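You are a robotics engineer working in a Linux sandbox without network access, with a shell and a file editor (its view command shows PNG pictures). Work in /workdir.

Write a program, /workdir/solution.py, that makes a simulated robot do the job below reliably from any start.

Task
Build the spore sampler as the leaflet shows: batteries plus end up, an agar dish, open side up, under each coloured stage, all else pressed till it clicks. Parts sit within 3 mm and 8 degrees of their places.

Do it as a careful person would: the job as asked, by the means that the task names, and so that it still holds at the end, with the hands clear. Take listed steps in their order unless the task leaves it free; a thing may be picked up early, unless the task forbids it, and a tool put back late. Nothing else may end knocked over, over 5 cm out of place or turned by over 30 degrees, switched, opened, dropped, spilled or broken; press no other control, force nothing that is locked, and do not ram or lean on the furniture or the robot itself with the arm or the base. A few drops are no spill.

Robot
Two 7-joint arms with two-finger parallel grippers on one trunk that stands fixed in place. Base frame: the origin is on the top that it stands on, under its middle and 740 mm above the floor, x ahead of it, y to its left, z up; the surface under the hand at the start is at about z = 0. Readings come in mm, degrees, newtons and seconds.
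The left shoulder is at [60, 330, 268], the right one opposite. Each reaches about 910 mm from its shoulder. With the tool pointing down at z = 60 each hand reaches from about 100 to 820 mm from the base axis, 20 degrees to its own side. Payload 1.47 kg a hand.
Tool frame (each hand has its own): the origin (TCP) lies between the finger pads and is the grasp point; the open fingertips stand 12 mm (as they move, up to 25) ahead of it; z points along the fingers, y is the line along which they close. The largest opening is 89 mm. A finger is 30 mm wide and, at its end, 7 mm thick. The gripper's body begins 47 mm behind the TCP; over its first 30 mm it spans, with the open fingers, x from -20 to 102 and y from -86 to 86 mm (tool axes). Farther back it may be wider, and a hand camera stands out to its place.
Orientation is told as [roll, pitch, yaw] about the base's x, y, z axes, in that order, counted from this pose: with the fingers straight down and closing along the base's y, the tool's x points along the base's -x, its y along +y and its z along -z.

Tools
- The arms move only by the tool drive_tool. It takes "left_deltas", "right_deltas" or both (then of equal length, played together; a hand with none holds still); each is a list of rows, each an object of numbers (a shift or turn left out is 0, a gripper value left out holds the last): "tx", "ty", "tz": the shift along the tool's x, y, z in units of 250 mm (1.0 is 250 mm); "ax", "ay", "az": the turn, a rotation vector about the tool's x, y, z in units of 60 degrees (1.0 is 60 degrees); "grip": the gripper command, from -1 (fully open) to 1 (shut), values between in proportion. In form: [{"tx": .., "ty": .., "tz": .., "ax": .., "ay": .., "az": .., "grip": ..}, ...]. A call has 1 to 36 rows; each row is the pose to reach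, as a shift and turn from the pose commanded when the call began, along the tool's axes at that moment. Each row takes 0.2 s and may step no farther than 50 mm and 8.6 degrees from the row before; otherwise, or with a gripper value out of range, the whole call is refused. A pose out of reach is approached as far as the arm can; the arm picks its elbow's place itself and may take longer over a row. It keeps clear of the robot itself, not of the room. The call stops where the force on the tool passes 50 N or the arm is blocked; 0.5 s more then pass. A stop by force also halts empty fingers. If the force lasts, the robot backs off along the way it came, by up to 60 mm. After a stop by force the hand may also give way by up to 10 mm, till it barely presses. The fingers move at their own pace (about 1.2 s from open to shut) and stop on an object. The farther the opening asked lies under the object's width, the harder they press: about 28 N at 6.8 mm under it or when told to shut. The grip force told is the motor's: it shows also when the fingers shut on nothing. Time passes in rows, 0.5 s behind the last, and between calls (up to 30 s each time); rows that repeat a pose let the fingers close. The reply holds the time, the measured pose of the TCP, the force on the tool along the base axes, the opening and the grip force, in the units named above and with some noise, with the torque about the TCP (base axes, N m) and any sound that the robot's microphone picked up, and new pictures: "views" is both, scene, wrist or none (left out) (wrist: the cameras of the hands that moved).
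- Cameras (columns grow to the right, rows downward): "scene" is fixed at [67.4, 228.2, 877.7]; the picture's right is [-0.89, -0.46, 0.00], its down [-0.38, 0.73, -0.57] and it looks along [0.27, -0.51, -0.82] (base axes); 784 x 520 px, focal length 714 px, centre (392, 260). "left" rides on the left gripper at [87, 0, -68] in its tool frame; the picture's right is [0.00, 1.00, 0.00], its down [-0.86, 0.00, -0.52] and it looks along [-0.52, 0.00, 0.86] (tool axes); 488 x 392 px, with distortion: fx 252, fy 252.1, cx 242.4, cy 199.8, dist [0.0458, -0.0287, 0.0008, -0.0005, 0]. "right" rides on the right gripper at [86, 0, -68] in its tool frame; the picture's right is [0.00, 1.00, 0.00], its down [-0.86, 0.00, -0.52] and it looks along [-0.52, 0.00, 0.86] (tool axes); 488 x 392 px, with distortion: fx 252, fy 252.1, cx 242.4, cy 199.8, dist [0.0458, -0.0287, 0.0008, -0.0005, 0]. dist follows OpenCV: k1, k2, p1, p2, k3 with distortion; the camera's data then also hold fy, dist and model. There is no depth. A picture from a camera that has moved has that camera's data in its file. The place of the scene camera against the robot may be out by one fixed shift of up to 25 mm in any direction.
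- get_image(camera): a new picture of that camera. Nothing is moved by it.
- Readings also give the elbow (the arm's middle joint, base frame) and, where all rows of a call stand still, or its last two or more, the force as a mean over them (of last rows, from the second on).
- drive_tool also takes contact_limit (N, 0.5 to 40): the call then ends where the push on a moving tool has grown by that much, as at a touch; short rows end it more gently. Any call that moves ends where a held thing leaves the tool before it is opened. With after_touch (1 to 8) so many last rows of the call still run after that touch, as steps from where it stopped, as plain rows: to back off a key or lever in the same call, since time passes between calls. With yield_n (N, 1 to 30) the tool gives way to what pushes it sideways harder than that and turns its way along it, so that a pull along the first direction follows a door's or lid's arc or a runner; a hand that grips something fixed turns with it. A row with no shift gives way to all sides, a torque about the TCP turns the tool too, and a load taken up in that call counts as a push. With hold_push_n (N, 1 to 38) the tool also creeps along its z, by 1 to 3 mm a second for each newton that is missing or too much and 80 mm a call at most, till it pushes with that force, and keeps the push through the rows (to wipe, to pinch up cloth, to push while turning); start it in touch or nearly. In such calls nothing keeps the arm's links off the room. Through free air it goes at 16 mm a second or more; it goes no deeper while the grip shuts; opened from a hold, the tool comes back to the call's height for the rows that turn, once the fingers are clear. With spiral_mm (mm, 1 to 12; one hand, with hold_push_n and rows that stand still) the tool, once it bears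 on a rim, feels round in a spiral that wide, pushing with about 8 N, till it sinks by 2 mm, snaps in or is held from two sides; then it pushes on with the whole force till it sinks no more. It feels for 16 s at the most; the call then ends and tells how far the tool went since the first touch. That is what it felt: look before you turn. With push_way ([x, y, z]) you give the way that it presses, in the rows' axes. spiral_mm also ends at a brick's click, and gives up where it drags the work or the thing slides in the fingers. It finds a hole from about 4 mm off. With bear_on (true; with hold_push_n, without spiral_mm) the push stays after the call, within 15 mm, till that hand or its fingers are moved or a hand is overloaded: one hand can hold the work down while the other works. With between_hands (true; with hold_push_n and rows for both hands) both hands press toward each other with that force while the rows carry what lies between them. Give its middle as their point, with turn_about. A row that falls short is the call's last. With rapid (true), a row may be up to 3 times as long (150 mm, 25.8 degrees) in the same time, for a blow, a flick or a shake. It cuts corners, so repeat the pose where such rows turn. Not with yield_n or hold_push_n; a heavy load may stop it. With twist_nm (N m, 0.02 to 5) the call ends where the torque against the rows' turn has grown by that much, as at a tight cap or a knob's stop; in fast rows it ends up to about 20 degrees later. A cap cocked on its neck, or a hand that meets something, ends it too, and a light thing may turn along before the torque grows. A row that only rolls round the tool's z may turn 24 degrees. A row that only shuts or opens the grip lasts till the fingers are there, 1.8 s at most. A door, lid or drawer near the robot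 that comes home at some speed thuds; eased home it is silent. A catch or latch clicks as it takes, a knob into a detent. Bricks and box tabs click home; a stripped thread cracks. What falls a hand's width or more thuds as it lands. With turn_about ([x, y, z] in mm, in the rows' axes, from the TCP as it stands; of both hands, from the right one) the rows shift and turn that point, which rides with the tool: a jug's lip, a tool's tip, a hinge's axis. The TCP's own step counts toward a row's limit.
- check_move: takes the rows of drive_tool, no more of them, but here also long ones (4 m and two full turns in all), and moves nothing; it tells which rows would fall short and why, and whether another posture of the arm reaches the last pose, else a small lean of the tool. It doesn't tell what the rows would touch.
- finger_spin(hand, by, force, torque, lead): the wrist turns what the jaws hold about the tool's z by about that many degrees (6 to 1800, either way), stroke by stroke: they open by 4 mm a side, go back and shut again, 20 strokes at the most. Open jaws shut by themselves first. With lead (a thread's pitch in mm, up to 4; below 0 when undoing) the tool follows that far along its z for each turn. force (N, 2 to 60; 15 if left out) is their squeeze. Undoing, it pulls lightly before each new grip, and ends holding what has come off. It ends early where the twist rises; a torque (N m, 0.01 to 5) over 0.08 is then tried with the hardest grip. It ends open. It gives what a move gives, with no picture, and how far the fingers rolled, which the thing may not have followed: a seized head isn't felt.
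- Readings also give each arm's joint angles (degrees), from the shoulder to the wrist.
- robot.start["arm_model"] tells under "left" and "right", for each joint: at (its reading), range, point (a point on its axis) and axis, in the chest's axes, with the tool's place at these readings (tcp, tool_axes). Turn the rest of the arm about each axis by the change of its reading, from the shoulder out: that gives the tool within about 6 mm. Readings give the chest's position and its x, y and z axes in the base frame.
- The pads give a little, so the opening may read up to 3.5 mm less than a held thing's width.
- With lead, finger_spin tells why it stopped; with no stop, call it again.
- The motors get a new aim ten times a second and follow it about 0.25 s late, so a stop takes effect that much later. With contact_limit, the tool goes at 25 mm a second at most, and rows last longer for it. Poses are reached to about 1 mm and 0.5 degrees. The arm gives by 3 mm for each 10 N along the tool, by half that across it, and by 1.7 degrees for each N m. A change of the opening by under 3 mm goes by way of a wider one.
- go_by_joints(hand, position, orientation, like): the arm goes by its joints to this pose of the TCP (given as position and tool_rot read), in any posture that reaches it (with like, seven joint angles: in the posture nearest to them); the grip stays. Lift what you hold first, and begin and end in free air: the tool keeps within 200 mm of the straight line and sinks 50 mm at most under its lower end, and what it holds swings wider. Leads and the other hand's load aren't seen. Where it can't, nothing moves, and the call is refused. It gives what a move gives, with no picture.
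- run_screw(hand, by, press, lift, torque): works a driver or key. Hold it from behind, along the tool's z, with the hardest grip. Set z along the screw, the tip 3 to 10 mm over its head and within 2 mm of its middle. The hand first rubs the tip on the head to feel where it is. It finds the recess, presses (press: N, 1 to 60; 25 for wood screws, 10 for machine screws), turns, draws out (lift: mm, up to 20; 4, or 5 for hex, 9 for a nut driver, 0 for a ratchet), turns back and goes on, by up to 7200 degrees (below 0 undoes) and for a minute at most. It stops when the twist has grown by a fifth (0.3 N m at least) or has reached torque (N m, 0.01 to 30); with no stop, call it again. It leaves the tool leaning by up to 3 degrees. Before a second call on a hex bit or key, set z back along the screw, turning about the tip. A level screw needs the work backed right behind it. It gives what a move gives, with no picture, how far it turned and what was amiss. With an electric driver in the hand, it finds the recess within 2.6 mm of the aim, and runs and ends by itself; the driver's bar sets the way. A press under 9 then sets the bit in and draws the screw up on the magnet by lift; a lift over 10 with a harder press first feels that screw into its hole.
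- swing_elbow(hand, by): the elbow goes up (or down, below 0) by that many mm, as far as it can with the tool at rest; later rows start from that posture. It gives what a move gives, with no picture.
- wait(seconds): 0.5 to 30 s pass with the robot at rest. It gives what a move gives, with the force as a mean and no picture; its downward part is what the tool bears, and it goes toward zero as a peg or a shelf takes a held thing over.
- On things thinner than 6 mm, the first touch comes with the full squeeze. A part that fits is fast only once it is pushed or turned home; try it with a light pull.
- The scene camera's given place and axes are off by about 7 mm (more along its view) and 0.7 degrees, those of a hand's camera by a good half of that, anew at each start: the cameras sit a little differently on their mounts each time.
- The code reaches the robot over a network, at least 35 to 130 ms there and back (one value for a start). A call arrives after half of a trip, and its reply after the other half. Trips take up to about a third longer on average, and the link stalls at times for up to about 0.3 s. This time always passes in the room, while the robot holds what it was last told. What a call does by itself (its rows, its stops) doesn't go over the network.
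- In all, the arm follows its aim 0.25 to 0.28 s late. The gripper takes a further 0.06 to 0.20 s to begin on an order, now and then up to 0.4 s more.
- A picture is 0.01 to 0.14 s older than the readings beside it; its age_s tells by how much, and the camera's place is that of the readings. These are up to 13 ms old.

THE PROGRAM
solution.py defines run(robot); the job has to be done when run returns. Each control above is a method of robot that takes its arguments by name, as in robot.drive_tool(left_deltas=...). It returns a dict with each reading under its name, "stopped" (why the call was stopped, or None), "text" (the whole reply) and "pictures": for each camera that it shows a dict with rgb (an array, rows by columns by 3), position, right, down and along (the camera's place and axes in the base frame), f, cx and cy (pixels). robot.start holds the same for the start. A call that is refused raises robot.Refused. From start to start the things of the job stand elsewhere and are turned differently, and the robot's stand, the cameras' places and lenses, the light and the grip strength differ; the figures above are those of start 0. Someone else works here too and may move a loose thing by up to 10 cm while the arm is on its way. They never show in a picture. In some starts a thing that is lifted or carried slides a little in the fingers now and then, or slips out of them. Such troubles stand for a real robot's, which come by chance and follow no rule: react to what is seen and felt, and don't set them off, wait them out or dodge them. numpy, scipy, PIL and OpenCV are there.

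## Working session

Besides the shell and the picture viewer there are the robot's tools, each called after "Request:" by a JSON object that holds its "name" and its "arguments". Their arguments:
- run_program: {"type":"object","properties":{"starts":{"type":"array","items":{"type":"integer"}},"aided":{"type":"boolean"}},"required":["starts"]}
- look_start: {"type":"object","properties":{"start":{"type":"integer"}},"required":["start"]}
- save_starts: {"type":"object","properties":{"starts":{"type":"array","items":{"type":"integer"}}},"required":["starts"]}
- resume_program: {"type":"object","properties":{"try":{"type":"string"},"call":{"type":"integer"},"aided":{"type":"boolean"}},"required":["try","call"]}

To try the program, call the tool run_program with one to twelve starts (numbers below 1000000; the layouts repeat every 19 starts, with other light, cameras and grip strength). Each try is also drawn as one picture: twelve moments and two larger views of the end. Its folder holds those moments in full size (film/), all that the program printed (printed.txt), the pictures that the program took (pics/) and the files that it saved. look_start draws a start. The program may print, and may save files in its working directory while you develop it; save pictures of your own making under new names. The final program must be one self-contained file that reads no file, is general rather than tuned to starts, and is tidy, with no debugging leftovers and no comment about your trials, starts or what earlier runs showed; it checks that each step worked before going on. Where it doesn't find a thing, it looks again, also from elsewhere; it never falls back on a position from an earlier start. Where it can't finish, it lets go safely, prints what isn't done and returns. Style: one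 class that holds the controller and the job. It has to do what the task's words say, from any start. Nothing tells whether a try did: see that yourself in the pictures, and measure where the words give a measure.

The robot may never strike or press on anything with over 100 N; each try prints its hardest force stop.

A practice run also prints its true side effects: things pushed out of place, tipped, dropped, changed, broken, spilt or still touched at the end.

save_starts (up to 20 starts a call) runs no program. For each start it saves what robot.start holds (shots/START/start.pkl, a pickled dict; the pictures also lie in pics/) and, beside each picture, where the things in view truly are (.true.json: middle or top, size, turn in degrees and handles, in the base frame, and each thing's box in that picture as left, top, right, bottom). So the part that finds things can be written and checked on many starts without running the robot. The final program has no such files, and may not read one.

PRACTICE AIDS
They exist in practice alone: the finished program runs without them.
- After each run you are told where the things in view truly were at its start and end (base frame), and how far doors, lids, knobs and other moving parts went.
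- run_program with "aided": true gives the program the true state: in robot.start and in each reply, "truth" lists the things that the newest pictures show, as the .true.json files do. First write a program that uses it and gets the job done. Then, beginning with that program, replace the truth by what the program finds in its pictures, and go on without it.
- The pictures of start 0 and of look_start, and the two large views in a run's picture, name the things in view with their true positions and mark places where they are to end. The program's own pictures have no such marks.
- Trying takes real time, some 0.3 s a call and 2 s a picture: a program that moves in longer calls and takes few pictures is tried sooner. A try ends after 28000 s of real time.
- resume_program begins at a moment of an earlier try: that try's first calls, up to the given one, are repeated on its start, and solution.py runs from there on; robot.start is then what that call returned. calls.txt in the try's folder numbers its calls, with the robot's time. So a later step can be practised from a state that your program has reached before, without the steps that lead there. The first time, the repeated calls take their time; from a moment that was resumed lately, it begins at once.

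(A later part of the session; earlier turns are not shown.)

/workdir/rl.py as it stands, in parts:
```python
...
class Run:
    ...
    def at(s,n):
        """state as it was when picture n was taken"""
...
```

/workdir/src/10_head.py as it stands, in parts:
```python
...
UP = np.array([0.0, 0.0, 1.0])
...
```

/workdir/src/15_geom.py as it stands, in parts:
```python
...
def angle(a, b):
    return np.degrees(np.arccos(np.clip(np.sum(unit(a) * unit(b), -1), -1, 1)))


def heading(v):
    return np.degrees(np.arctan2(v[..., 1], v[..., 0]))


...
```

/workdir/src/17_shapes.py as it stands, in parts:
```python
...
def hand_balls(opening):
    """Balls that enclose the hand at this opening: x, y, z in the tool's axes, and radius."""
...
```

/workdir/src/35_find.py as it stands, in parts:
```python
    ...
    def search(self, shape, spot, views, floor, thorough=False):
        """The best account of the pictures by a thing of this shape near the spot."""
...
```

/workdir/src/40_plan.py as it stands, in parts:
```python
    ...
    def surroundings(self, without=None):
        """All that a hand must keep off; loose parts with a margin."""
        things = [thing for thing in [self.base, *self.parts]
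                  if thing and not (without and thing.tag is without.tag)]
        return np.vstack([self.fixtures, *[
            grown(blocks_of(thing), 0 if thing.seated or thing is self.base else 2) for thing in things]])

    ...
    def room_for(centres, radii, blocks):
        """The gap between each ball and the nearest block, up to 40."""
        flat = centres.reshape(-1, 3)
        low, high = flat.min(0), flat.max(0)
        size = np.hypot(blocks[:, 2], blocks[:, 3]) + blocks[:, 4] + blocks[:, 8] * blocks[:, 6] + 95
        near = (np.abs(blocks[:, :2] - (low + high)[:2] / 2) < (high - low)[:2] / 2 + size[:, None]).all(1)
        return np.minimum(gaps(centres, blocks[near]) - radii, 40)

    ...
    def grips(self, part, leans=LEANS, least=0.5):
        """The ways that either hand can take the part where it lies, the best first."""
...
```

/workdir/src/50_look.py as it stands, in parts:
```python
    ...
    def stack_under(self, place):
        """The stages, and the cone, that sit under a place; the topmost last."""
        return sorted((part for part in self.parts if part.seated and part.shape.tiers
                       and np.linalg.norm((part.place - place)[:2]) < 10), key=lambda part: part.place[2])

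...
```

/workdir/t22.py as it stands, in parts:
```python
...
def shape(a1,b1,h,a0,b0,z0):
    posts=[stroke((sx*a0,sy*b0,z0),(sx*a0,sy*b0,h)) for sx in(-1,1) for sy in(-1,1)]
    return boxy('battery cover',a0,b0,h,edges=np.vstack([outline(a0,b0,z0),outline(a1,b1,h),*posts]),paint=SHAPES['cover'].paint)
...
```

```bash
cd /workdir; cat mock.py; cat rl.py; cat sub.py; cat x4.py
```

```text
"""kinematic mock: no vision, tests planning/travel/job logic"""
from off import *
exec(compile(open('dev_tail.py').read(),'tail','exec'))
cal=pickle.load(open('tmp/cal.pkl','rb')); byname={s.name:s for s in SHAPES.values()}
class Mock:
    Refused=RuntimeError
    def __init__(s,start): s.start=start; s.st={k:v for k,v in start.items() if k not in('pictures','truth')}; s.st['t']=0
    def setpose(s,h,p,R,q=None):
        s.st[h+'_position']=list(p); s.st[h+'_tool_rot']=Rotation.from_matrix(R@TOOL_DOWN).as_euler('xyz',degrees=True).tolist()
        if q is None:
            q,l=s.S.inverse(h,p,R); q=q[0]
            if l[0]<0: print('   !! drive beyond reach',h,p,l)
        s.st[h+'_joint angles']=list(q)
    def drive_tool(s,contact_limit=None,**k):
        (key,rows),=k.items(); h=key.split('_')[0]; p,R=s.S.pose(h); r=rows[-1]; heard=None; stopped=None
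        p=p+R@np.array([r['tx'],r['ty'],r['tz']])*250; R=R@spin(np.array([r['ax'],r['ay'],r['az']])*60)
        s.setpose(h,p,R); s.st['t']+=0.5+0.2*len(rows)
        if 'grip' in r: s.st[h+'_gripper_width']=(1-r['grip'])*44.4 if r['grip']<1 else s.S.w
        return dict(s.st,stopped=stopped,heard=heard)
    def go_by_joints(s,hand,position,orientation,like):
        s.st['t']+=1+np.abs(np.array(like)-s.S.joints(hand)).max()/30
        s.setpose(hand,position,Rotation.from_euler('xyz',orientation,degrees=True).as_matrix()@TOOL_DOWN,like); return dict(s.st,stopped=None,heard='snap' if s.S.trace and len(s.S.trace)>6 and s.S.unclicked else None)
    def wait(s,seconds): return dict(s.st,stopped=None)
class M(Dev):
    limit=3000
    def snap(s,h): s.meta.append(0); return Record(n=len(s.meta),hand=h)
    def sight(s,t,v,sl): return changed(t,likeness=1,match=1)
    def sight_held(s,h,v): pass
    def sight_grip(s,h): pass
    def gone(s,p,v): return False
    def shown(s,p,v): return 99
    def in_view(s,p,v,k): return True
    def sits(s,h,p): return True
    def grip(s,h,p,w): s.w=w; return super().grip(h,p,w)
    def lose(s,p): s.look_round(s.active,middle(p),240,4); p.inspected=True
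    def take_stock(s,v): return []
    def survey(s):
        base,parts,fx,s.base,s.parts,s.fixtures=s.base,s.parts,s.fixtures,None,[],s.fixtures[:6]
        for hand in HANDS: s.drive(hand,np.r_[s.pose(hand)[0][:2],360])
        n=[len(s.scan(h)) for h in HANDS]; s.base,s.fixtures=base,fx
        n+=[len(s.look_round(h,base.place+46*UP,200,6)) for h in HANDS[::-1]]; s.parts=parts
        [setattr(p,"inspected",tilt(p)<1) for p in parts]; s.say("views",n,brief=True); return True
for L,f in sets().items():
    if sys.argv[1:] and str(L) not in sys.argv[1:]: continue
    S0,V,T=load(f); t=[t for t in T if 'base' in t['name']][0]; S0.mount=cal[L]
    S0.base=thing_at(BASE,np.r_[t['centre'][:2],t['foot_top_z'][0]],turn(UP,t['yaw'])); S0.find_fixtures(V)
    R=Mock(S0.robot.start); S=R.S=M(R)
    S.base,S.board,S.fixtures,S.cloths=S0.base,S0.board,S0.fixtures,S0.cloths
    for n,p,a in pickle.load(open('tmp/parts%d.pkl'%L,'rb')): S.parts.append(S.settled(thing_at(byname[n],p,a)))
    t0=time.time(); print('L',L,end=' '); S.build(); print('\n'.join(S.brief)); print('t %.0f calls %d pics %d cpu %.0f'%(S.t,S.ncall,len(S.meta),time.time()-t0),flush=True)
    open('tmp/mock%d.txt'%L,'w').write('\n'.join(S.lines))
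"""load a run's meta.pkl"""
from off import *
byname={s.name:s for s in list(SHAPES.values())+[BASE,BOARD]}
def undump(d): return d and Record(**dict(d,shape=byname[d['shape']]))
class Run:
    def __init__(s,name):
        D=pickle.load(open('/workdir/runs/%s/meta.pkl'%name,'rb')); s.meta=D['meta']; s.S=SporeSampler(FakeRobot(D['start'])); s.start=D['start']
    def view(s,n):
        m=s.meta[n]; return Record(**m['view'],rgb=cv2.imdecode(m['jpg'],1),layers={},held=undump(m['held']))
    def at(s,n):
        """state as it was when picture n was taken"""
        m=s.meta[n]; S=s.S; S.mount=m['mount']; S.parts=[undump(p) for p in m['parts']]; S.base=undump(m['base']); S.board=undump(m['board']); S.fixtures=m['fixtures']; S.cloths=m['cloths']
        v=s.view(n); h=v.hand; p,R=v.tool; S.state=dict(S.state); S.active=h
        S.state[h+'_position']=p; S.state[h+'_tool_rot']=Rotation.from_matrix(R@TOOL_DOWN).as_euler('xyz',degrees=True); S.state[h+'_gripper_width']=v.opening
        S.state[h+'_joint angles']=S.inverse(h,p,R)[0][0]; S.aim[h]=(p,R)
        S.held=dict.fromkeys(HANDS)
        if v.held: S.held[h]=changed(v.held,place=(v.held.place-p)@R,axes=R.T@v.held.axes)
        return S,v
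def gam(im,g=0.55): return (255*(im/255.)**g).astype(np.uint8)
def sub(f,a,b):
    f='/workdir/src/'+f; s=open(f).read(); assert s.count(a)==1,(f,s.count(a),a); open(f,'w').write(s.replace(a,b))
def method(f,name,text):
    """replace a whole method"""
    import re
    f='/workdir/src/'+f; s=open(f).read(); m=re.search(r'(    @staticmethod\n)?    def %s\(.*?(?=\n\n    (def |@|# -)|\n\n\n|\n\Z)'%name,s,re.S); assert m,name
    s=s[:m.start()]+text.strip('\n')+s[m.end():] if text else s[:m.start()]+s[m.end():].lstrip('\n')
    open(f,'w').write(s)

def extra(s):
    global GIVE
    caps=[p for p in s.parts if p.shape is SHAPES['cap'] and p.seated]
    if not caps or s.net!=9 or s.t>1400: return
    cap=caps[0]; s.brief=s.brief[:12]; n=len(s.brief)
    for k in 0.22,0.08,0.15:
        hand=HANDS[int(cap.place[1]<-60)]; s.use(hand); s.set_opening(hand,PINCH)
        axes=tool_axes(heading(cap.place-s.arms[hand].shoulder)+(180 if k!=0.15 else 110))
        if not s.travel(hand,cap.place+130*UP,axes): continue
        GIVE=k; s.unclicked=1; s.say('X give',k); pops=s.pops
        s.press_home(hand,cap,(11,)); s.unclicked-=1; GIVE=0.15; s.rise(hand,300); s.say('X pops',s.pops-pops)
        s.mend(); s.say('X net',s.net)
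        if s.net!=9: break
    s.brief=s.brief[:n]
    for hand in HANDS: s.park(hand)
```

```bash
cd /workdir; cat > t80.py <<'E'
"""grips on seated stages: clearances"""
from rl import *
R=Run(sys.argv[1]); n=int(sys.argv[2]); S,v=R.at(n)
print([p.shape.name for p in S.parts if p.seated], S.active)
for part in S.stack_under(S.base.place)[:3]:
    t=time.time(); G=S.grips(part); print(part.shape.name,'%.1fs'%(time.time()-t))
    for g in G[:6]:
        balls=hand_balls(g.opening); c=g.way.position+balls[:,:3]@g.way.axes.T
        room=S.room_for(c,balls[:,3],S.surroundings(part)); big=balls[:,3]>7.9
        i=np.where(big)[0][room[big].argmin()]
        print('  ',g.hand,'cost %.1f'%g.cost,'lean %.0f'%angle(g.way.axes[:,2],-UP),'xz %.1f'%g.way.axes[2,0],'open',g.opening,'tcp z %.1f'%(g.way.position[2]-part.place[2]),'room %.1f big %.1f'%(room.min(),room[big].min()),balls[i].round(),'close dir %.0f'%heading(g.way.axes[:,1]@S.base.axes))
E
python3 t80.py 031_start71 118; python3 t80.py 031_start82 121
```

```text
['battery', 'battery', 'battery cover', 'agar dish', 'agar dish', 'purple stage', 'agar dish', 'blue stage', 'agar dish', 'green stage', 'yellow stage', 'agar dish'] right
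purple stage 0.2s
   right cost 16.1 lean 45 xz 0.7 open 68 tcp z 29.9 room 5.3 big 5.3 [ 15.  -6. -52.   8.] close dir -15
   right cost 16.8 lean 45 xz -0.7 open 68 tcp z 29.8 room 5.3 big 5.4 [-15.  -6. -52.   8.] close dir -90
   right cost 17.7 lean 60 xz 0.9 open 68 tcp z 27.8 room 5.5 big 10.7 [  8. -42. -17.   8.] close dir -45
   right cost 18.2 lean 60 xz -0.9 open 68 tcp z 27.8 room 5.6 big 11.0 [ -8.  42. -17.   8.] close dir 150
   left cost 18.3 lean 45 xz 0.7 open 68 tcp z 29.9 room 4.8 big 4.8 [ 15.   6. -52.   8.] close dir -150
   left cost 18.6 lean 45 xz -0.7 open 68 tcp z 29.9 room 5.3 big 5.3 [-15.   6. -52.   8.] close dir 165
blue stage 0.3s
   right cost 15.5 lean 45 xz 0.7 open 68 tcp z 29.9 room 5.8 big 8.9 [ 15.  -6. -52.   8.] close dir 0
   right cost 15.5 lean 45 xz 0.7 open 68 tcp z 29.9 room 3.2 big 3.2 [ 15.  -6. -52.   8.] close dir 0
   right cost 15.7 lean 45 xz -0.7 open 68 tcp z 29.9 room 4.1 big 4.1 [-15.  -6. -52.   8.] close dir -30
   right cost 15.8 lean 45 xz -0.7 open 68 tcp z 29.8 room 5.8 big 9.4 [-15.   6. -52.   8.] close dir -105
   left cost 17.2 lean 45 xz 0.7 open 68 tcp z 29.9 room 3.9 big 3.9 [ 15.   6. -52.   8.] close dir -165
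   right cost 17.2 lean 60 xz 0.9 open 68 tcp z 27.8 room 5.7 big 10.8 [  8. -42. -17.   8.] close dir -15
green stage 0.3s
   right cost 5.9 lean 0 xz -0.0 open 68 tcp z 25.6 room 5.5 big 5.5 [ -8.  42. -17.   8.] close dir -90
   left cost 7.7 lean 0 xz -0.0 open 68 tcp z 25.6 room 6.0 big 6.0 [  8.  42. -17.   8.] close dir -180
   right cost 8.7 lean 15 xz 0.3 open 68 tcp z 28.7 room 5.6 big 5.6 [  8.  42. -17.   8.] close dir -45
   right cost 8.9 lean 15 xz -0.3 open 68 tcp z 28.7 room 5.6 big 5.7 [ -8.  42. -17.   8.] close dir -30
   left cost 10.5 lean 15 xz -0.3 open 68 tcp z 28.7 room 5.9 big 5.9 [ -8. -42. -17.   8.] close dir 165
   left cost 10.6 lean 15 xz 0.3 open 68 tcp z 28.7 room 5.7 big 5.8 [  8.  42. -17.   8.] close dir -180
['battery', 'battery', 'battery cover', 'agar dish', 'agar dish', 'purple stage', 'agar dish', 'blue stage', 'agar dish', 'green stage', 'agar dish', 'yellow stage', 'red stage', 'inlet cone', 'dust cap'] left
purple stage 0.2s
   left cost 17.4 lean 45 xz -0.7 open 68 tcp z 29.9 room 3.8 big 3.8 [-39.   0. -92.  21.] close dir 165
   left cost 17.9 lean 60 xz -0.9 open 68 tcp z 27.8 room 5.7 big 10.9 [ -8. -42. -17.   8.] close dir 150
   right cost 19.6 lean 45 xz -0.7 open 68 tcp z 29.9 room 3.8 big 3.8 [-39.   0. -92.  21.] close dir 150
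   right cost 20.0 lean 60 xz -0.9 open 68 tcp z 27.8 room 5.7 big 10.9 [ -8. -42. -17.   8.] close dir 150
   left cost 20.7 lean 70 xz 0.9 open 68 tcp z 25.5 room 4.2 big 4.2 [-39.   0. -92.  21.] close dir -105
   right cost 24.6 lean 70 xz 0.9 open 68 tcp z 25.5 room 5.1 big 10.1 [ 91.   0. -80.  23.] close dir -45
blue stage 0.2s
   left cost 16.0 lean 45 xz -0.7 open 68 tcp z 29.9 room 5.6 big 5.6 [-15.  -6. -52.   8.] close dir 180
   left cost 17.4 lean 60 xz -0.9 open 68 tcp z 27.8 room 6.0 big 11.3 [ -8.  42. -17.   8.] close dir -165
   right cost 18.3 lean 45 xz -0.7 open 68 tcp z 29.9 room 5.5 big 5.5 [-15.   6. -52.   8.] close dir 150
   left cost 18.7 lean 60 xz 0.9 open 68 tcp z 27.8 room 3.6 big 3.6 [ 91.   0. -80.  23.] close dir -90
   left cost 19.2 lean 70 xz 0.9 open 68 tcp z 25.5 room 5.6 big 12.9 [  8. -42. -17.   8.] close dir -135
   left cost 19.5 lean 70 xz -0.9 open 68 tcp z 25.5 room 5.7 big 9.9 [ 91.   0. -80.  23.] close dir 165
green stage 0.2s
   left cost 15.8 lean 45 xz 0.7 open 68 tcp z 29.9 room 5.4 big 5.4 [ 15.  -6. -52.   8.] close dir -105
   left cost 16.0 lean 45 xz -0.7 open 68 tcp z 29.9 room 5.2 big 5.2 [-15.  -6. -52.   8.] close dir 165
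   left cost 17.2 lean 60 xz 0.9 open 68 tcp z 27.8 room 5.8 big 11.1 [  8.  42. -17.   8.] close dir -150
   left cost 17.4 lean 60 xz -0.9 open 68 tcp z 27.8 room 5.9 big 10.8 [ -8. -42. -17.   8.] close dir -165
   right cost 17.8 lean 45 xz 0.7 open 68 tcp z 29.9 room 4.9 big 4.9 [ 15.  -6. -52.   8.] close dir 120
   right cost 18.2 lean 45 xz -0.7 open 68 tcp z 29.9 room 5.3 big 5.3 [-15.  -6. -52.   8.] close dir 150
```

```bash
cd /workdir; for x in "71 545 570" "77 504 525" "78 468 490" "81 605 660" "75 441 460" "82 646 700" "73 677 724"; do set -- $x; echo "-- $1"; awk -v a=$2 -v b=$3 '$1>=a && $1<=b' runs/031_start$1/log.txt | grep -v " press " | grep -E "EV|stop|pushed" | cut -c1-170; done
```

```text
-- 71
545 750s   EV pop | None w 48.5
556 766s   EV snap | None w 55.7
560 770s   pushed purple stage right lean 45 un 0
-- 77
504 717s   EV pop | None w 38.6
518 736s   EV snap | None w 55.5
522 740s   pushed purple stage right lean 45 un 0
-- 78
468 691s   EV pop | None w 37.5
479 709s   EV snap | None w 55.4
489 721s   pushed purple stage left lean 45 un 0
-- 81
605 833s   EV pop | None w 48.0
614 847s   EV snap, pop | None w 56.2
626 859s   pushed purple stage right lean 45 un 1
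635 874s   EV snap | None w 55.6
644 882s   EV pop | None w 55.6
647 886s   pushed blue stage right lean 45 un 1
655 898s   EV snap | None w 55.3
-- 75
441 640s   EV pop | None w 48.5
447 651s   EV pop, pop | stopped in row 17 (right hand): the force on the tool changed by as much as was asked; the commanded pose now  w 68.3
457 667s   EV snap, snap | None w 56.1
-- 82
658 854s   EV snap | None w 56.0
662 858s   pushed purple stage left lean 45 un 1
667 868s   EV pop | None w 55.3
679 883s   pushed blue stage left lean 45 un 2
690 897s   EV snap | None w 56.1
694 902s   pushed purple stage left lean 45 un 1
-- 73
685 929s   EV snap | None w 55.8
695 940s   pushed purple stage right lean 60 un 1
713 963s   pushed blue stage right lean 45 un 1
718 972s   EV pop | None w 55.4
720 975s   EV snap | None w 55.4
724 980s   pushed purple stage right lean 60 un 1
```

```bash
cd /workdir; cat src/30_vision.py src/35_find.py
```

```text
    # ------------------------------------------------------------------ pictures
    def view_of(self, hand, picture):
        """A picture freed of distortion, with the state of the hand that took it."""
        lens = np.array([[picture["f"], 0, picture["cx"]],
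                         [0, picture.get("fy", picture["f"]), picture["cy"]], [0, 0, 1]], float)
        rgb = np.asarray(picture["rgb"], np.uint8)
        maps = cv2.initUndistortRectifyMap(lens, np.array(picture.get("dist", [0] * 5), float),
                                           None, lens, rgb.shape[1::-1], cv2.CV_32FC1)
        u, _, v = np.linalg.svd(np.array([picture[k] for k in ("right", "down", "along")], float).T)
        held = self.held[hand] and self.in_room(hand)
        return Record(rgb=cv2.remap(rgb, *maps, cv2.INTER_CUBIC, borderMode=cv2.BORDER_REPLICATE),
                      lens=lens, place=np.array(picture["position"], float), axes=u @ v, hand=hand,
                      tool=self.pose(hand), opening=self.opening(hand), held=held, layers={})

    def snap(self, hand):
        return self.view_of(hand, self.listen(self.robot.get_image(camera=hand))["pictures"][hand])

    def camera(self, view):
        mount = self.mount[view.hand]
        return view.place + view.axes @ mount[:3], view.axes @ spin(mount[3:])

    def project(self, view, points):
        """Pixels and depths of points."""
        eye, axes = self.camera(view)
        p = (points - eye) @ (view.lens @ axes.T).T
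        return p[..., :2] / np.maximum(p[..., 2:], 1), p[..., 2]

    def layer(self, view, name):
        """A map of the picture: where it is free of the hand, its edges, or one colour."""
        if name not in view.layers:
            make = dict(free=self.free_map, edges=self.edge_map, contours=self.contours).get(name)
            view.layers[name] = make(view) if make else self.colour_map(view, name)
        return view.layers[name]

    def free_map(self, view):
        free = np.zeros(view.rgb.shape[:2], np.uint8)
        free[7:-7, 7:-7] = 1
        position, axes = view.tool
        lumps = [position + box @ axes.T for box in finger_boxes(view.opening)]
        if view.held:
            lumps.append(view.held.place + view.held.shape.hull @ view.held.axes.T)
        for lump in lumps:
            hull = cv2.convexHull(self.project(view, lump)[0].clip(-3000, 3000).astype(np.int32))
            cv2.fillConvexPoly(free, hull, 0)
            cv2.polylines(free, [hull], True, 0, 8 if self.mount[view.hand].any() else 36)
        return free

    @staticmethod
    def edge_map(view):
        """Each pixel's edge direction at twice its angle, longer for a clearer edge."""
        image = cv2.GaussianBlur(np.sqrt(view.rgb.astype(np.float32) + 10) * 20, None, 0.7)
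        gx, gy = (cv2.Sobel(image, -1, i, 1 - i, scale=0.125) for i in (1, 0))
        xx, yy, xy = (cv2.transform(p, np.ones((1, 3))) for p in (gx * gx, gy * gy, gx * gy))
        return cv2.GaussianBlur(np.dstack([xx - yy, 2 * xy]) / (xx + yy + 30)[..., None], None, 0.7)

    def contours(self, view):
        """The pixels on sharp edges, and for each a pixel farther along its edge."""
        image = cv2.GaussianBlur((np.sqrt(view.rgb + 10.0) * 15.5).astype(np.uint8), None, 0.7)
        rows, columns = np.nonzero(cv2.Canny(image, 12, 24, L2gradient=True) & self.layer(view, "free"))
        across = np.arctan2(*self.layer(view, "edges")[rows, columns, ::-1].T) / 2
        pixels = np.c_[columns, rows, np.ones(len(rows))]
        return np.stack([pixels, pixels + np.c_[-np.sin(across), np.cos(across), 0 * across]])

    def colour_map(self, view, name):
        if name == "busy":
            return (np.linalg.norm(self.layer(view, "edges"), axis=2) > 0.4).astype(np.uint8)
        if name.startswith("near "):
            return cv2.dilate(self.layer(view, name[5:]), np.ones((11, 11)))
        if "hsv" not in view.layers:
            view.layers["hsv"] = cv2.split(cv2.cvtColor(view.rgb, cv2.COLOR_RGB2HSV_FULL))
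        hue, saturation, value = view.layers["hsv"]
        middle_hue, tolerance, *limits = COLOURS[name]
        near = np.abs((np.arange(256) * 360 / 256 - middle_hue + 180) % 360 - 180) <= tolerance
        least_s, most_s, least_v, most_v = (int(255 * limit) for limit in limits)
        return (near[hue] & (saturation >= least_s) & (saturation <= most_s)
                & (value >= least_v) & (value <= most_v)).astype(np.uint8)

    @staticmethod
    def pick(image, pixels):
        """The map's values at these pixels; those of its border for pixels beyond it."""
        at = (pixels + 0.5).astype(int)
        return image[at[..., 1].clip(0, image.shape[0] - 1), at[..., 0].clip(0, image.shape[1] - 1)]

    # ------------------------------------------------------------------ edge fitting
    def in_sight(self, view, thing, points, grazing, screens=None):
        """Which points of a thing, given in its own axes, neither it nor a screen hides."""
        rays = unit((self.camera(view)[0] - thing.place) @ thing.axes - points)
        steps = np.array([1.5, 3, 5, 8, 12, 17, 23, 30, 40, 55])
        depth = thing.shape.distance(points[:, None] + rays[:, None] * steps[:, None])
        seen = (depth > np.minimum(grazing * steps, 1) - 0.4).all(1)
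        if thing.shape.mouth:
            exits = points[:, :2] - rays[:, :2] * points[:, 2:] / np.minimum(rays[:, 2:], -1e-6)
            seen |= (np.abs(exits) < thing.shape.mouth).all(1) & (thing.shape.distance(points) < -1)
        if screens is not None and len(screens):
            probes = points[seen, None] + rays[seen, None] * np.arange(4, 170, 11)[:, None]
            seen[seen] = gaps(thing.place + probes @ thing.axes.T, screens).min(1) > 0
        return seen

    def edges_seen(self, view, thing, screens=None):
        """The edges that a thing shows in a view: points, pixels and normals in the picture."""
        eye = (self.camera(view)[0] - thing.place) @ thing.axes
        rims = [thing.shape.edges[:0]]
        for (r0, z0), (r1, z1) in thing.shape.walls:
            cosine = (r0 + (r1 - r0) / (z1 - z0) * (eye[2] - z0)) / (np.hypot(*eye[:2]) + 1e-9)
            for side in (-1, 1) if abs(cosine) < 0.95 else ():
                a = np.arctan2(eye[1], eye[0]) + side * np.arccos(cosine)
                out = np.array([np.cos(a), np.sin(a), 0])
                rims.append(stroke(r0 * out + z0 * UP, r1 * out + z1 * UP))
        edges = np.vstack([thing.shape.edges, *rims])
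        grazing = np.where(np.arange(len(edges)) < len(thing.shape.edges), 0.06, 0)[:, None]
        edges = edges[self.in_sight(view, thing, edges[:, :3], grazing, screens)]
        points = thing.place + edges[:, :3] @ thing.axes.T
        pixels, depth = self.project(view, points)
        ahead = self.project(view, points + edges[:, 3:] @ thing.axes.T)[0] - pixels
        good = (np.linalg.norm(ahead, axis=1) * depth > 0.35 * view.lens[0, 0]) & (depth > 20)
        return points[good], pixels[good], unit(ahead[good, ::-1] * (1, -1))

    @staticmethod
    def edge_offsets(view, pixels, normals, reach):
        """How far along its normal the clearest near edge lies from each pixel, and its weight."""
        steps = np.arange(-reach - 1.5, reach + 1.6, 0.5)
        across = pixels[:, None] + steps[:, None] * normals[:, None]
        strip = sum(cv2.remap(view.rgb, (across + side * normals[:, None, ::-1] * (1, -1))
                              .astype(np.float32), None, cv2.INTER_CUBIC).astype(np.float32)
                    for side in (-1, 0, 1)) / 3
        slope = np.sqrt(((strip[:, 2:] - strip[:, :-2]) ** 2).mean(2))
        before, here, after = slope[:, :-2], slope[:, 1:-1], slope[:, 2:]
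        merit = (here >= before) * (here > after) * np.sqrt(here)
        merit *= np.exp(-(steps[2:-2] / reach) ** 2)
        at = np.arange(len(pixels)), merit.argmax(1)
        bend = np.minimum(before[at] - 2 * here[at] + after[at], -1e-6)
        offsets = steps[2:-2][at[1]] + np.clip(0.25 * (before[at] - after[at]) / bend, -0.3, 0.3)
        return offsets, (merit[at] > 0) * np.clip(here[at] / 8 - 0.3, 0, 1)

    def fit(self, thing, views, slack, reaches=(4, 3, 2, 1.5), frame=np.eye(3), calibrate=False):
        """A copy of the thing, moved till its edges lie on those of the pictures.

        slack tells how far it may be off along and about the frame's axes. With
        calibrate, the mount of the camera that took the views is fitted as well.
        """
        thing = Record(**vars(thing))
        screens = self.screens(thing)
        stiffness = 1 / np.r_[slack, [6, 6, 6, 1, 1, 1] if calibrate else []].clip(1e-3) ** 2
        moved = np.r_[np.zeros(6), self.mount[views[0].hand] if calibrate else []]
        for reach in reaches:
            rows, offsets, weights = [np.zeros((0, len(moved)))], [[]], [[]]
            pivot = middle(thing)
            for view in views:
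                points, pixels, normals = self.edges_seen(view, thing, screens)
                usable = self.usable(view, thing, pixels)
                if not usable.any():
                    continue
                points, pixels, normals = points[usable], pixels[usable], normals[usable]
                eye, axes = self.camera(view)
                pull = np.c_[normals, -(normals * pixels).sum(1)] @ view.lens @ axes.T
                pull /= ((points - eye) @ axes[:, 2])[:, None]
                columns = [pull @ frame, np.radians(np.cross(points - pivot, pull)) @ frame]
                if calibrate:
                    columns += [-pull @ axes, -np.radians(np.cross(points - eye, pull)) @ axes]
                offset, weight = self.edge_offsets(view, pixels, normals, reach)
                rows, offsets, weights = rows + [np.hstack(columns)], offsets + [offset], weights + [weight]
            rows, offsets, weights = np.vstack(rows), np.hstack(offsets), np.hstack(weights)
            step, misses = np.zeros(len(moved)), 0.3 * offsets
            for _ in range(4):
                weighted = rows.T * weights / (1 + (3.5 * misses / reach) ** 2)
                step = np.linalg.solve(weighted @ rows + np.diag(stiffness),
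                                       weighted @ offsets - stiffness * moved)
                misses = offsets - rows @ step
            moved += step
            twist = spin(frame @ step[3:6])
            thing.place = pivot + frame @ step[:3] + twist @ (thing.place - pivot)
            thing.axes = twist @ thing.axes
            if calibrate:
                self.mount[views[0].hand] = moved[6:].copy()
        thing.match = (weights * (np.abs(misses) < 0.7)).sum() / max(len(misses), 20)
        return thing

    def usable(self, view, thing, pixels):
        """Which of a thing's pixels lie in the picture, and not behind the hand."""
        if thing.hand == view.hand:
            return ((pixels > 7) & (pixels < np.array(view.rgb.shape[1::-1]) - 8)).all(-1)
        return self.pick(self.layer(view, "free"), pixels) > 0

    # ------------------------------------------------------------------ finding things
    def screens(self, thing):
        """The blocks of the other things near one, which may hide it."""
        near = [blocks_of(other) for other in [self.base, *self.parts]
                if other and other.tag is not thing.tag and not thing.hand
                and np.linalg.norm((other.place - thing.place)[:2]) < 150]
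        return grown(np.vstack(near), -1) if near else None

    def overhead(self, views, colour, level):
        """Maps of one level: the share of the views that show the colour there, and their count."""
        total = 0
        for view in views:
            eye, axes = self.camera(view)
            cells = np.c_[CELL * np.eye(3)[:, :2], np.r_[MAP_CORNER, level] - eye]
            free = self.layer(view, "free")
            both = cv2.warpPerspective(
                np.dstack([self.layer(view, colour) & free, free]), view.lens @ axes.T @ cells,
                MAP_SIZE, flags=cv2.WARP_INVERSE_MAP | cv2.INTER_NEAREST)
            near = cv2.circle(np.zeros(both.shape[:2], np.uint8), cell_of(eye), int(RANGE / CELL), 1, -1)
            total = total + both * near[..., None]
        shown, count = cv2.split(total.astype(np.float32))
        return shown / (count + 0.3), count

    def votes(self, views, level, distance):
        """A map of one level: how much edge lies at this distance round each spot, facing it."""
        total = np.zeros(MAP_SIZE[::-1], np.float32)
        for view in views:
            eye, axes = self.camera(view)
            rays = self.layer(view, "contours") @ np.linalg.inv(view.lens).T @ axes.T
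            here, ahead = rays[..., :2] * (level - eye[2]) / np.minimum(rays[..., 2:], -1e-3)
            near = np.hypot(*here.T) < RANGE
            here, along = here[near] + eye[:2], (ahead - here)[near]
            for side in (-distance, distance):
                at = np.array(cell_of(here + unit(along[:, ::-1]) * (side, -side)))
                inside = ((at >= 0) & (at < np.c_[list(MAP_SIZE)])).all(0)
                np.add.at(total, tuple(at[::-1, inside]), np.hypot(*along[inside].T).clip(0, 2.5))
        return cv2.GaussianBlur(total, None, 0.9)

    def spots(self, views, colour, level, radii):
        """The likeliest places of an outline of these half sizes, with this colour within."""
        share, seen = self.overhead(views, colour, level)
        votes = {radius: self.votes(views, level, radius) for radius in radii}
        merit = np.sqrt(votes[radii[0]] * votes[radii[1]]) / (seen + 1.5)
        merit -= cv2.GaussianBlur(merit, None, 4)
        merit *= 0.1 + cv2.GaussianBlur(share, None, 0.5 * min(radii) / CELL)
        peaks = (merit == cv2.dilate(merit, np.ones((9, 9)))) & (merit > 0)
        return MAP_SPOTS[peaks][np.argsort(-merit[peaks])[:200]]

    @staticmethod
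    def clear_of(spots, level, blocks):
        return spots[gaps(np.c_[spots, np.full(len(spots), level)], blocks) > 3]

    def best_views(self, views, point, count):
        """The nearest views that show the point."""
        seen = [(self.project(view, point), view) for view in views]
        seen = [(depth * (1 + (np.linalg.norm(pixel - view.lens[:2, 2]) / 260) ** 4), i)
                for i, ((pixel, depth), view) in enumerate(seen)
                if depth > 50 and self.pick(self.layer(view, "free"), pixel)]
        return [views[i] for _, i in sorted(seen)[:count]]

    def likeness(self, thing, views, shifts=np.zeros((1, 3))):
        """How well the pictures show the thing's edges and colours, for each shift of it."""
        sums = np.zeros((4, len(shifts)))
        screens = self.screens(thing)
        for view in views:
            points, _, normals = self.edges_seen(view, thing, screens)
            doubled = np.c_[normals[:, 0] ** 2 - normals[:, 1] ** 2, 2 * normals.prod(1)]
            at = self.project(view, points + shifts[:, None])[0]
            usable = self.usable(view, thing, at)
            agreement = (self.pick(self.layer(view, "edges"), at) * doubled).sum(-1)
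            sums[:2] += (agreement * usable).sum(1), usable.sum(1)
            for colour, points in thing.shape.paint.items():
                points = points[self.in_sight(view, thing, points, 0.15, screens)]
                at = self.project(view, thing.place + points @ thing.axes.T + shifts[:, None])[0]
                usable = self.usable(view, thing, at)
                sums[2:] += (self.pick(self.layer(view, colour), at) * usable).sum(1), usable.sum(1)
        likeness = sums[0] / (sums[1] + 10) * (sums[2] + 2) / (sums[3] + 4)
        return likeness, likeness * np.sqrt(sums[1])

    @staticmethod
    def stances(shape):
        """The ways that a thing may be turned where it rests: upright, upside down, lying, leaning."""
        def ways(lean, step, axis=(0, 1, 0), end=360):
            return list(turn(UP, np.arange(0, end, step)) @ turn(axis, lean))

        if shape is BASE:
            return [ways(0, 4)]
        if not shape.radius:
            return [ways(0, 9, end=180) + ways(14, 12) + ways(10, 12, (1, 0, 0)), ways(180, 9, end=180),
                    ways(90, 9, end=180) + ways(90, 9, (1, 0, 0), 180)]
        return [ways(0, 360) + ways(18, 60), ways(180, 360) + ways(160, 60),
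                ways(shape.lies_at, 15),
                ways(38, 30) + ways(62, 24) + ways(228 - shape.lies_at, 30)]

    def search(self, shape, spot, views, floor, thorough=False):
        """The best account of the pictures by a thing of this shape near the spot."""
        views = self.best_views(views, np.r_[spot[:2], floor + shape.height / 2], 1 if shape is BASE else 4)
        shifts = patch(*[np.arange(-12, 13, 3)] * 2, 0)
        slack = [9, 9, 15, 0, 0, 5] if shape is BASE else [4, 4, 3, 8, 8, 8]
        best = None
        for rank, stances in enumerate(self.stances(shape) if views else ()):
            if rank > 1 and (not thorough or best.likeness > SURE + 0.1 and best.match > 0.6):
                break
            guesses = []
            for axes in stances:
                place = spot[:2] - axes[:2, 2] * shape.height / 2
                guess = thing_at(shape, np.r_[place, floor - (shape.hull @ axes[2]).min()], axes)
                evidence = self.likeness(guess, views[:3], shifts)[1]
                guess.place += shifts[evidence.argmax()]
                guesses.append((evidence.max(), guess))
            for _, guess in sorted(guesses, key=lambda pair: -pair[0])[:3]:
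                found = self.judged(self.fit(guess, views, slack, (5, 3, 2, 1.5)), views)
                best = found if not best or found.merit > best.merit else best
        return self.open_side(best, views, slack) if best and shape.mouth else best

    def open_side(self, box, views, slack):
        """The box as it was found or turned over: the seam round its closed side helps to tell."""
        seamed = changed(box, shape=changed(box.shape, edges=np.vstack([box.shape.edges, COVER_SEAM])))
        twins = [self.judged(self.fit(displaced(seamed, 0, twist), views, slack, (3, 2, 1.5)), views)
                 for twist in turn(box.axes[:, 1], np.array([0, 180]))]
        return changed(max(twins, key=lambda twin: twin.merit), shape=box.shape)

    def judged(self, thing, views):
        """A fitted thing, with its likeness and its merit against other accounts of the same pictures."""
        thing.likeness, thing.evidence = (score[0] for score in self.likeness(thing, views))
        weight = sum(self.shown(thing, view) for view in views)
        thing.merit = max(thing.likeness, 0) * max(thing.match - 0.3, 0.02) * weight
        return thing

    def ground(self, point):
        """The height of what a loose thing at this point would rest on."""
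        under = [blocks_of(thing)[0] for thing in (self.board, self.base) if thing]
        return max([row[6] for row in under if gaps(np.r_[point[:2], row[6]], row[None]) <= 0.01] + [0])

    def taken(self, shape):
        """Where a missing part of this shape can't be."""
        known = [part for part in self.parts if not part.seated or part.shape is shape]
        return np.vstack([self.fixtures, *map(blocks_of, known)])

    def find_base(self, views):
        """The base, sought by its steel ring."""
        colour, level, *radii = BASE.sign
        for spot in self.clear_of(self.spots(views, colour, level + 7, radii), 5, self.fixtures)[:12]:
            base = self.search(BASE, spot, views, 0)
            if base and base.likeness > 0.5:
                return base
        return None

    def find_fixtures(self, views):
        """Map the board with its block, the leaflet behind it and the cloths."""
        wood = self.overhead(views, "wood", 9)[0]
        inner, outer = (cv2.blur(wood, (int(340 / CELL) + k, int(634 / CELL) + k)) for k in (0, 10))
        at = np.unravel_index((inner - 0.9 * outer).argmax(), wood.shape)
        self.board = self.fit(thing_at(BOARD, np.r_[MAP_SPOTS[at], 0], np.eye(3)), views,
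                              [20, 20, 0, 0, 0, 3], (12, 8, 4, 2))
        place, axes = self.board.place, self.board.axes
        leaflet = thing_at(LEAFLET, place + axes @ (173.5, 0, 8), axes @ turn((0, 1, 0), 30.6))
        shifts = patch(np.arange(-6, 19, 3), np.arange(-150, 151, 3), 0)
        leaflet.place += shifts[self.likeness(leaflet, views, shifts)[1].argmax()]
        leaflet = self.fit(leaflet, views, [5, 5, 0, 0, 0, 3], (8, 5, 3, 2))
        yaw = np.degrees(np.arctan2(-leaflet.axes[0, 1], leaflet.axes[1, 1]))
        x, y, _ = leaflet.place + turn(UP, yaw) @ (-3, 0, 0)
        self.fixtures = np.vstack([
            *[block(*row) for row in STAND], block(x + 90, y, 90, 210, 2, 0, 268, yaw, 0.59),
            block(*(place + axes @ (-98, -10, 0))[:2], 19, 19, 0, 0, 26)])
        cloth = cv2.blur(self.overhead(views, "dyed", 25)[0], (5, 5)) > 0.45
        depth = cv2.distanceTransform(cloth.astype(np.uint8), cv2.DIST_L2, 3) * CELL
        cores = (depth > 42) & (gaps(np.dstack([MAP_SPOTS, depth * 0 + 25]), self.fixtures) > 0)
        cores[np.arange(len(cores)) % 5 > 0] = cores[:, np.arange(cores.shape[1]) % 5 > 0] = False
        self.cloths = np.vstack([self.fixtures[:0], *[
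            block(*spot, 0, 0, r - 4, 0, 55) for spot, r in zip(MAP_SPOTS[cores], depth[cores])]])

    def missing(self):
        """How many parts of each kind are at no known place."""
        known = self.parts + [part for part in self.held.values() if part]
        return COUNTS - Counter(kind for kind in SHAPES for part in known if part.shape is SHAPES[kind])

    def leads(self, kind, views, effort):
        """Spots where a missing part of this kind may be, each with the height that it would rest at."""
        shape, count = SHAPES[kind], self.missing()[kind] + effort
        colour, level, *radii = shape.sign
        lying = next(iter(shape.paint)), shape.radius or radii[0], (shape.radius or radii[1], shape.height / 2)
        taken, deck = self.taken(shape), self.base.place[2] + BASE.height
        leads = []
        for colour, level, radii in [(colour, level, radii), lying][:effort]:
            spots = self.spots(views, colour, level + 4.5, radii)
            spots = self.clear_of(spots, 10, np.vstack([taken, blocks_of(self.base)]))
            leads += [(spot, self.ground(spot)) for spot in spots[:count]]
            if self.seat is not None:
                spots = self.clear_of(self.spots(views, colour, deck + level, radii), deck + 5, taken)
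                leads += [(spot, deck) for spot in spots[:count] if self.ground(spot) > deck - 1]
        return leads + ([] if self.seat is None else [(self.seat, self.seat[2])])

    def find_parts(self, views):
        """Add the missing parts, as far as the pictures show them."""
        for effort in (1, 3) if views else ():
            for kind, wanted in self.missing().items():
                shape, found = SHAPES[kind], []
                for spot, floor in self.leads(kind, views, effort):
                    if sum(part.likeness > SURE + 0.1 * (effort > 1) for part in found) < wanted:
                        part = self.search(shape, spot, views, floor, effort > 1)
                        if part and lowest(part) > floor - 4 - BOARD.height * (floor == BOARD.height):
                            found.append(part)
                for part in sorted(found, key=lambda part: -part.likeness):
                    sure = part.likeness > SURE and part.match > SURE and tilt(part) < 25
                    likely = effort > 1 and min(part.likeness, part.match) > 0.3
                    refuted = part.likeness < 0.55 and among(part, self.phantoms)
                    free = gaps(middle(part), self.taken(shape)) > 3
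                    if kind in self.missing() and (sure or likely) and free and not refuted:
                        self.parts.append(self.settled(part))

    def settled(self, part):
        """The part, set level on the ground if it is nearly so."""
        ground, rims = self.ground(part.place), part.place + part.shape.hull @ part.axes.T
        astride = len({self.ground(point) for point in rims[::max(1, len(rims) // 30)]}) > 1
        if tilt(part) < (4 if astride else 12) and abs(part.place[2] - ground) < 5:
            return changed(part, place=np.r_[middle(part)[:2], ground], axes=turn(UP, heading(part.axes[:, 0])))
        if part.shape.radius:
            return changed(part, axes=turn(UP, heading(part.axes[:, 2])) @ turn((0, 1, 0), tilt(part)))
        return part

    def forget(self, part):
        self.parts = [other for other in self.parts if other.tag is not part.tag]

    def remember(self, part):
        self.forget(part)
        self.parts.append(part)
```

```bash
cd /workdir; cat mkres.py; cat x3.py | head -60; ls runs/031_start75 runs/031_start82; grep -n "447 " runs/031_start75/log.txt | cut -c1-400
```

```text
"""mkres.py RUN n tail.py : build a solution.py that starts from the state of picture n"""
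import pickle,sys,base64,zlib,glob
run,n,tail=sys.argv[1],int(sys.argv[2]),sys.argv[3]
D=pickle.load(open('runs/%s/meta.pkl'%run,'rb')); m=D['meta'][n]
def plain(x):
    import numpy as np
    if isinstance(x,np.ndarray): return ('nd',x.tolist())
    if isinstance(x,np.generic): return x.item()
    if isinstance(x,dict): return {k:plain(v) for k,v in x.items()}
    if isinstance(x,list): return [plain(v) for v in x]
    return x
st={k:m[k] for k in ('held','mount','parts','base','board','fixtures','cloths')}; st['hand']=m['view']['hand']; st['tool']=list(m['view']['tool']); st['arm_model']=D['start']['arm_model']
src=''.join(open(f).read() for f in sorted(glob.glob('src/*.py')))+open('dev_tail.py').read()
src+='\nSTATE=%r\n'%plain(st)+'''
def unplain(x):
    if isinstance(x,tuple) and x and x[0]=='nd': return np.array(x[1])
    if isinstance(x,dict): return {k:unplain(v) for k,v in x.items()}
    if isinstance(x,list): return [unplain(v) for v in x]
    return x
def restored(cls,robot):
    st=unplain(STATE); robot.start.setdefault('arm_model',st['arm_model']); s=cls(robot)
    byname={x.name:x for x in list(SHAPES.values())+[BASE,BOARD]}; un=lambda d: d and Record(**dict(d,shape=byname[d['shape']]))
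    s.mount=st['mount']; s.parts=[un(p) for p in st['parts']]; s.base=un(st['base']); s.board=un(st['board']); s.fixtures=st['fixtures']; s.cloths=st['cloths']
    s.active=h=st['hand']; p,R=st['tool']; t=un(st['held']); s.limit=1e9
    if t: s.held[h]=changed(t,place=(t.place-p)@R,axes=R.T@t.axes)
    return s
def run(robot):
    s=restored(Exp,robot)
    try: s.build()
    except BaseException: s.say(traceback.format_exc()[-900:],brief=True); print(s.brief[-1])
    open('log.txt','w').write('\\n'.join(s.lines)+'\\n')
    pickle.dump(dict(meta=s.meta,start={k:v for k,v in robot.start.items() if k!='pictures'}),open('meta.pkl','wb'))
'''+open(tail).read()
open('solution.py','w').write(src); compile(src,'s','exec'); print('call',m['call'])

class Exp(Dev):
    def build(s):
        s.survey()
        for x in STEPS[3:-1]:
            if x[0]!='dish' or x[1][2]>100: s.install(*x); s.mend()
        s.say('X built net',s.net,'pops',s.pops,brief=True)
        cap=[p for p in s.parts if p.shape is SHAPES['cap']][0]
        for k in range(2):
            g=s.grips(cap)[0]; h=g.hand; s.use(h); s.set_opening(h,g.opening); s.travel(h,g.way.position+HOVER*UP,g.way.axes); s.align(h,g.way.position,g.way.axes); s.set_opening(h,0)
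            p,a=s.pose(h); o=[]
            for i in range(1,5):
                if s.unclicked>k: break
                s.step(h,p+(1.08*i,0,-1.08*i*k),a); o.append('%s%s'%(_r(s.force(h)),s.state.get('heard')))
            s.set_opening(h,g.opening); s.rise(h,p[2]+60); s.say('X side',*o,'un',s.unclicked,brief=True)
            s.mend(); s.say('X mended net',s.net,brief=True)
def run(robot):
    s=Exp(robot)
    try: s.build()
    except BaseException: s.say(traceback.format_exc()[-900:],brief=True); print(s.brief[-1])
    open('log.txt','w').write('\n'.join(s.lines)+'\n')
    pickle.dump(dict(meta=s.meta,start={k:v for k,v in robot.start.items() if k!='pictures'}),open('meta.pkl','wb'))
runs/031_start75:
calls.txt
film.png
log.txt
printed.txt
solution.py

runs/031_start82:
calls.txt
film.png
log.txt
meta.pkl
printed.txt
solution.py
184:447 651s   EV pop, pop | stopped in row 17 (right hand): the force on the tool changed by as much as was asked; the commanded pose now  w 68.3
```

```bash
cd /workdir; grep -n "lower agar dish False" runs/031_start81/log.txt | cut -c1-30; awk '/== install dish/{c++} c==4' runs/031_start81/log.txt | head -32 | tail -26 | grep -v "force on the tool" | cut -c1-150; python3 - <<'E'
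import re,collections
D=collections.defaultdict(list)
for r in (71,72,74,76,77,78,79,80,81):
    t={int(l.split()[0]):(float(l.split()[1]),l.split()[3]) for l in open('/workdir/runs/031_start%d/calls.txt'%r) if l.split()[0].isdigit()}
    for l in open('/workdir/runs/031_start%d/log.txt'%r):
        m=re.search(r'^(\d+) \S+\s+lower (.*) True',l)
        if m: n=int(m[1]); D[m[2].split()[-1]].append(round(t[n+1][0]-t[n][0],1))
for k,v in D.items(): print(k,sorted(v))
E
```

```text
183:476 675s   lower agar dish
444 639s   sight v104 agar dish [172.9, -258.3, 0.0] tilt 0.0 like 0.62 match 0.42  moved [0.3, -0.6, 0.0]
448 644s   grip True w 38.9 at [176.4, -258.6, 34.6]
449 644s   gripped v105 agar dish [172.4, -258.6, -0.1] tilt 0.0 like 0.62 match 0.42  change [0.4, 0.0, 0.4] appears [1.0, 0.4, -0.9] 2.6 deg
453 649s   held v106 agar dish [399.1, -87.9, 204.8] tilt 7.9 like 0.62 match 0.42  change [2.1, -0.4, -3.9] 7.6 deg
455 654s   held v107 agar dish [399.2, -86.5, 131.2] tilt 0.2 like 0.62 match 0.42  change [0.0, 0.0, 0.0] 0.0 deg
457 657s   load [0.0, 0.1, -0.8] [0.0, -10.0, 30.0] [405.6, -82.3, 160.6]
461 661s   load [0.0, 0.4, 2.8] [20.0, 50.0, 20.0] [406.1, -82.2, 154.7]
465 665s   load [-1.2, 0.3, 0.4] [-10.0, 0.0, 30.0] [407.3, -82.8, 154.6]
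467 667s   load [-0.3, -0.6, 3.3] [20.0, 80.0, 20.0] [407.3, -82.9, 154.4]
471 671s   load [-1.8, 0.1, 1.6] [10.0, 30.0, 10.0] [408.1, -83.7, 154.6]
475 675s   load [-0.7, 0.3, 1.3] [-40.0, 10.0, -10.0] [406.9, -84.3, 155.1]
476 675s   lower agar dish False from [-0.2, -0.2, 10.5] to [0.8, -1.9, 5.4] F [0.7, 0.2, 0.3] un 0
479 679s   held v108 agar dish [418.0, 59.6, 88.5] tilt 0.1 like 0.62 match 0.42  change [0.0, 0.0, 0.0] 0.0 deg
482 684s   held v109 agar dish [417.8, 59.6, 19.6] tilt 0.1 like 0.62 match 0.42  change [0.0, 0.0, 0.0] 0.0 deg
488 691s   lower agar dish True from [0.3, 0.0, 11.2] to [0.9, 0.0, 1.8] F [-0.2, 0.1, 0.3] un 0
490 694s seek [417.5, 59.5, 16.5] {'dish': 1}
500 710s   found [110, 113] agar dish [418.1, 59.9, 9.0] tilt 0.0 like 0.71 match 0.89  cpu 2
500 710s seek done {}
500 710s plan agar dish [418.1, 59.9, 9.0] tilt 0 left cost 6.7 lean 0/0 w 39 open 51 seat True cpu 1.0
503 716s   sight v114 agar dish [418.1, 59.8, 9.0] tilt 0.0 like 0.70 match 0.91  moved [0.0, -0.1, 0.0]
505 717s   sight v115 agar dish [417.9, 60.2, 9.0] tilt 0.0 like 0.64 match 0.85  moved [-0.2, 0.3, 0.0]
510 722s   grip True w 38.6 at [419.2, 59.9, 40.4]
511 722s   gripped v116 agar dish [418.3, 59.9, 9.4] tilt 0.0 like 0.64 match 0.85  change [-0.5, 0.0, -0.4] appears [-0.2, -0.4, 0.2] 0.6 deg
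515 726s   held v117 agar dish [399.4, -87.0, 200.7] tilt 0.2 like 0.64 match 0.85  change [0.0, 0.0, 0.0] 0.0 deg
515 726s   sight v117 base [393.6, -87.7, 8.6] tilt 0.1 like 0.69 match 0.97  moved [-0.8, -0.4, 0.0]
battery [0.9, 0.9, 0.9, 1.0, 1.0, 1.0, 1.1, 1.1, 1.1, 1.1, 1.1, 1.2, 1.2, 1.2, 1.2, 1.2, 1.2, 1.3, 1.3, 1.4, 1.4, 1.6]
cover [0.9, 0.9, 1.1, 1.1, 1.1, 1.1, 1.2, 1.2, 1.3, 1.3, 1.4, 1.4, 1.5, 1.6]
dish [0.1, 0.9, 1.0, 1.0, 1.0, 1.0, 1.0, 1.0, 1.0, 1.1, 1.1, 1.1, 1.1, 1.1, 1.1, 1.1, 1.1, 1.1, 1.1, 1.1, 1.2, 1.2, 1.2, 1.2, 1.2, 1.2, 1.2, 1.2, 1.2, 1.2, 1.2, 1.2, 1.3, 1.3, 1.4, 1.4, 1.4, 1.4, 1.4, 1.4, 1.5, 1.5, 1.5, 1.6, 1.6, 1.6]
stage [0.9, 0.9, 1.0, 1.0, 1.0, 1.0, 1.0, 1.0, 1.0, 1.1, 1.1, 1.1, 1.1, 1.1, 1.1, 1.1, 1.1, 1.1, 1.1, 1.1, 1.2, 1.2, 1.2, 1.2, 1.2, 1.2, 1.2, 1.2, 1.2, 1.2, 1.2, 1.2, 1.2, 1.2, 1.2, 1.2, 1.3, 1.3, 1.3, 1.3, 1.4, 1.5, 1.5, 1.5, 1.6]
cone [0.9, 1.0, 1.1, 1.1, 1.2, 1.2, 1.5, 1.5, 1.6]
cap [0.9, 0.9, 0.9, 1.0, 1.1, 1.2, 1.2, 1.5, 1.5]
meter [0.9, 1.0, 1.2, 1.3, 1.3, 1.3, 1.5, 1.5, 1.5]
```

```bash
cd /workdir; cat > solution.py <<'E'
def run(robot):
    s=robot.start
    print({k:s[k] for k in s if k.startswith('right_')}, s.get('heard'), s.get('stopped'))
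    robot.get_image(camera='scene'); robot.get_image(camera='right')
E
```

```text
(no output)
```

Request:
{"name": "resume_program", "arguments": {"try": "031_start75", "call": 447}}

```text
start 75: the program ran to its end; ended at 639 s after 2 calls; force stops 0; side effects: sp yellow is still touched; picture: runs/032_start75/film.png
truly, at the start (base frame, mm): sampler base middle [393.0, -80.0, 35.0], turned -90.0 degrees; agar dish middle [426.0, -229.0, 17.0], turned -87.0 degrees; agar dish middle [477.0, -351.0, 17.0], turned 28.0 degrees; agar dish middle [495.0, 9.0, 17.0], turned -85.0 degrees; agar dish middle [579.0, -368.0, 8.0], turned 147.0 degrees; agar dish middle [414.0, -340.0, 17.0], turned 75.0 degrees; sampler battery middle [401.0, -287.0, 34.0], turned 83.0 degrees; sampler battery middle [354.0, -445.0, 25.0], turned -12.0 degrees; blue jet stage middle [388.0, 92.0, 23.0], turned -122.0 degrees; green jet stage middle [590.0, 191.0, 14.0], turned 30.0 degrees; yellow jet stage middle [378.0, 205.0, 23.0], turned -90.0 degrees; inlet cone middle [173.0, -24.0, 26.0], turned 168.0 degrees; flow meter middle [203.0, -202.0, 47.0], turned 106.0 degrees; battery cover middle [208.0, -353.0, 20.0], turned 82.0 degrees; spore sampler parts board middle [358.0, -80.0, 13.0], turned -90.0 degrees; spore sampler leaflet middle [629.0, -80.0, 133.0], turned -90.0 degrees
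truly, at the end (base frame, mm): sampler base middle [393.0, -80.0, 35.0], turned -90.0 degrees; agar dish middle [393.0, -75.0, 85.0], turned -71.0 degrees; agar dish middle [393.0, -75.0, 63.0], turned -85.0 degrees; agar dish middle [387.0, -89.0, 132.0], turned -167.0 degrees; agar dish middle [451.0, -278.0, 17.0], turned 69.0 degrees; sampler battery middle [410.0, -146.0, 46.0], turned 98.0 degrees; purple jet stage middle [393.0, -75.0, 69.0], turned 150.0 degrees; blue jet stage middle [389.0, 93.0, 23.0], turned -128.0 degrees; green jet stage middle [394.0, -75.0, 91.0], turned -4.0 degrees; yellow jet stage middle [387.0, -87.0, 116.0], turned -105.0 degrees; red jet stage middle [140.0, 86.0, 14.0], turned -165.0 degrees; inlet cone middle [173.0, -24.0, 26.0], turned 168.0 degrees; flow meter middle [203.0, -202.0, 47.0], turned 106.0 degrees; battery cover middle [393.0, -146.0, 66.0], turned 90.0 degrees; spore sampler parts board middle [358.0, -80.0, 13.0], turned -90.0 degrees; spore sampler leaflet middle [629.0, -80.0, 133.0], turned -90.0 degrees
{'right_position': [392.8, -87.9, 140.2], 'right_tool_rot': [-0.3, 44.9, -90.1], 'right_wrist_force': [0.1, -0.4, 0.3], 'right_torque': [-0.01, 0.0, 0.0], 'right_gripper_width': 68.5, 'right_gripper_force': 0.2, 'right_joint angles': [20.3, -7.4, -0.4, 148.9, 68.9, 45.3, -124.3], 'right_elbow': [75.5, -321.4, 566.3]} pop stopped in row 7 (right hand): the force on the tool changed by as much as was asked; the commanded pose now lies on the row's line, as far along as the tool got
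```

```bash
ls /workdir/runs | tail -2
```

```text
031_start82
032_start75
```

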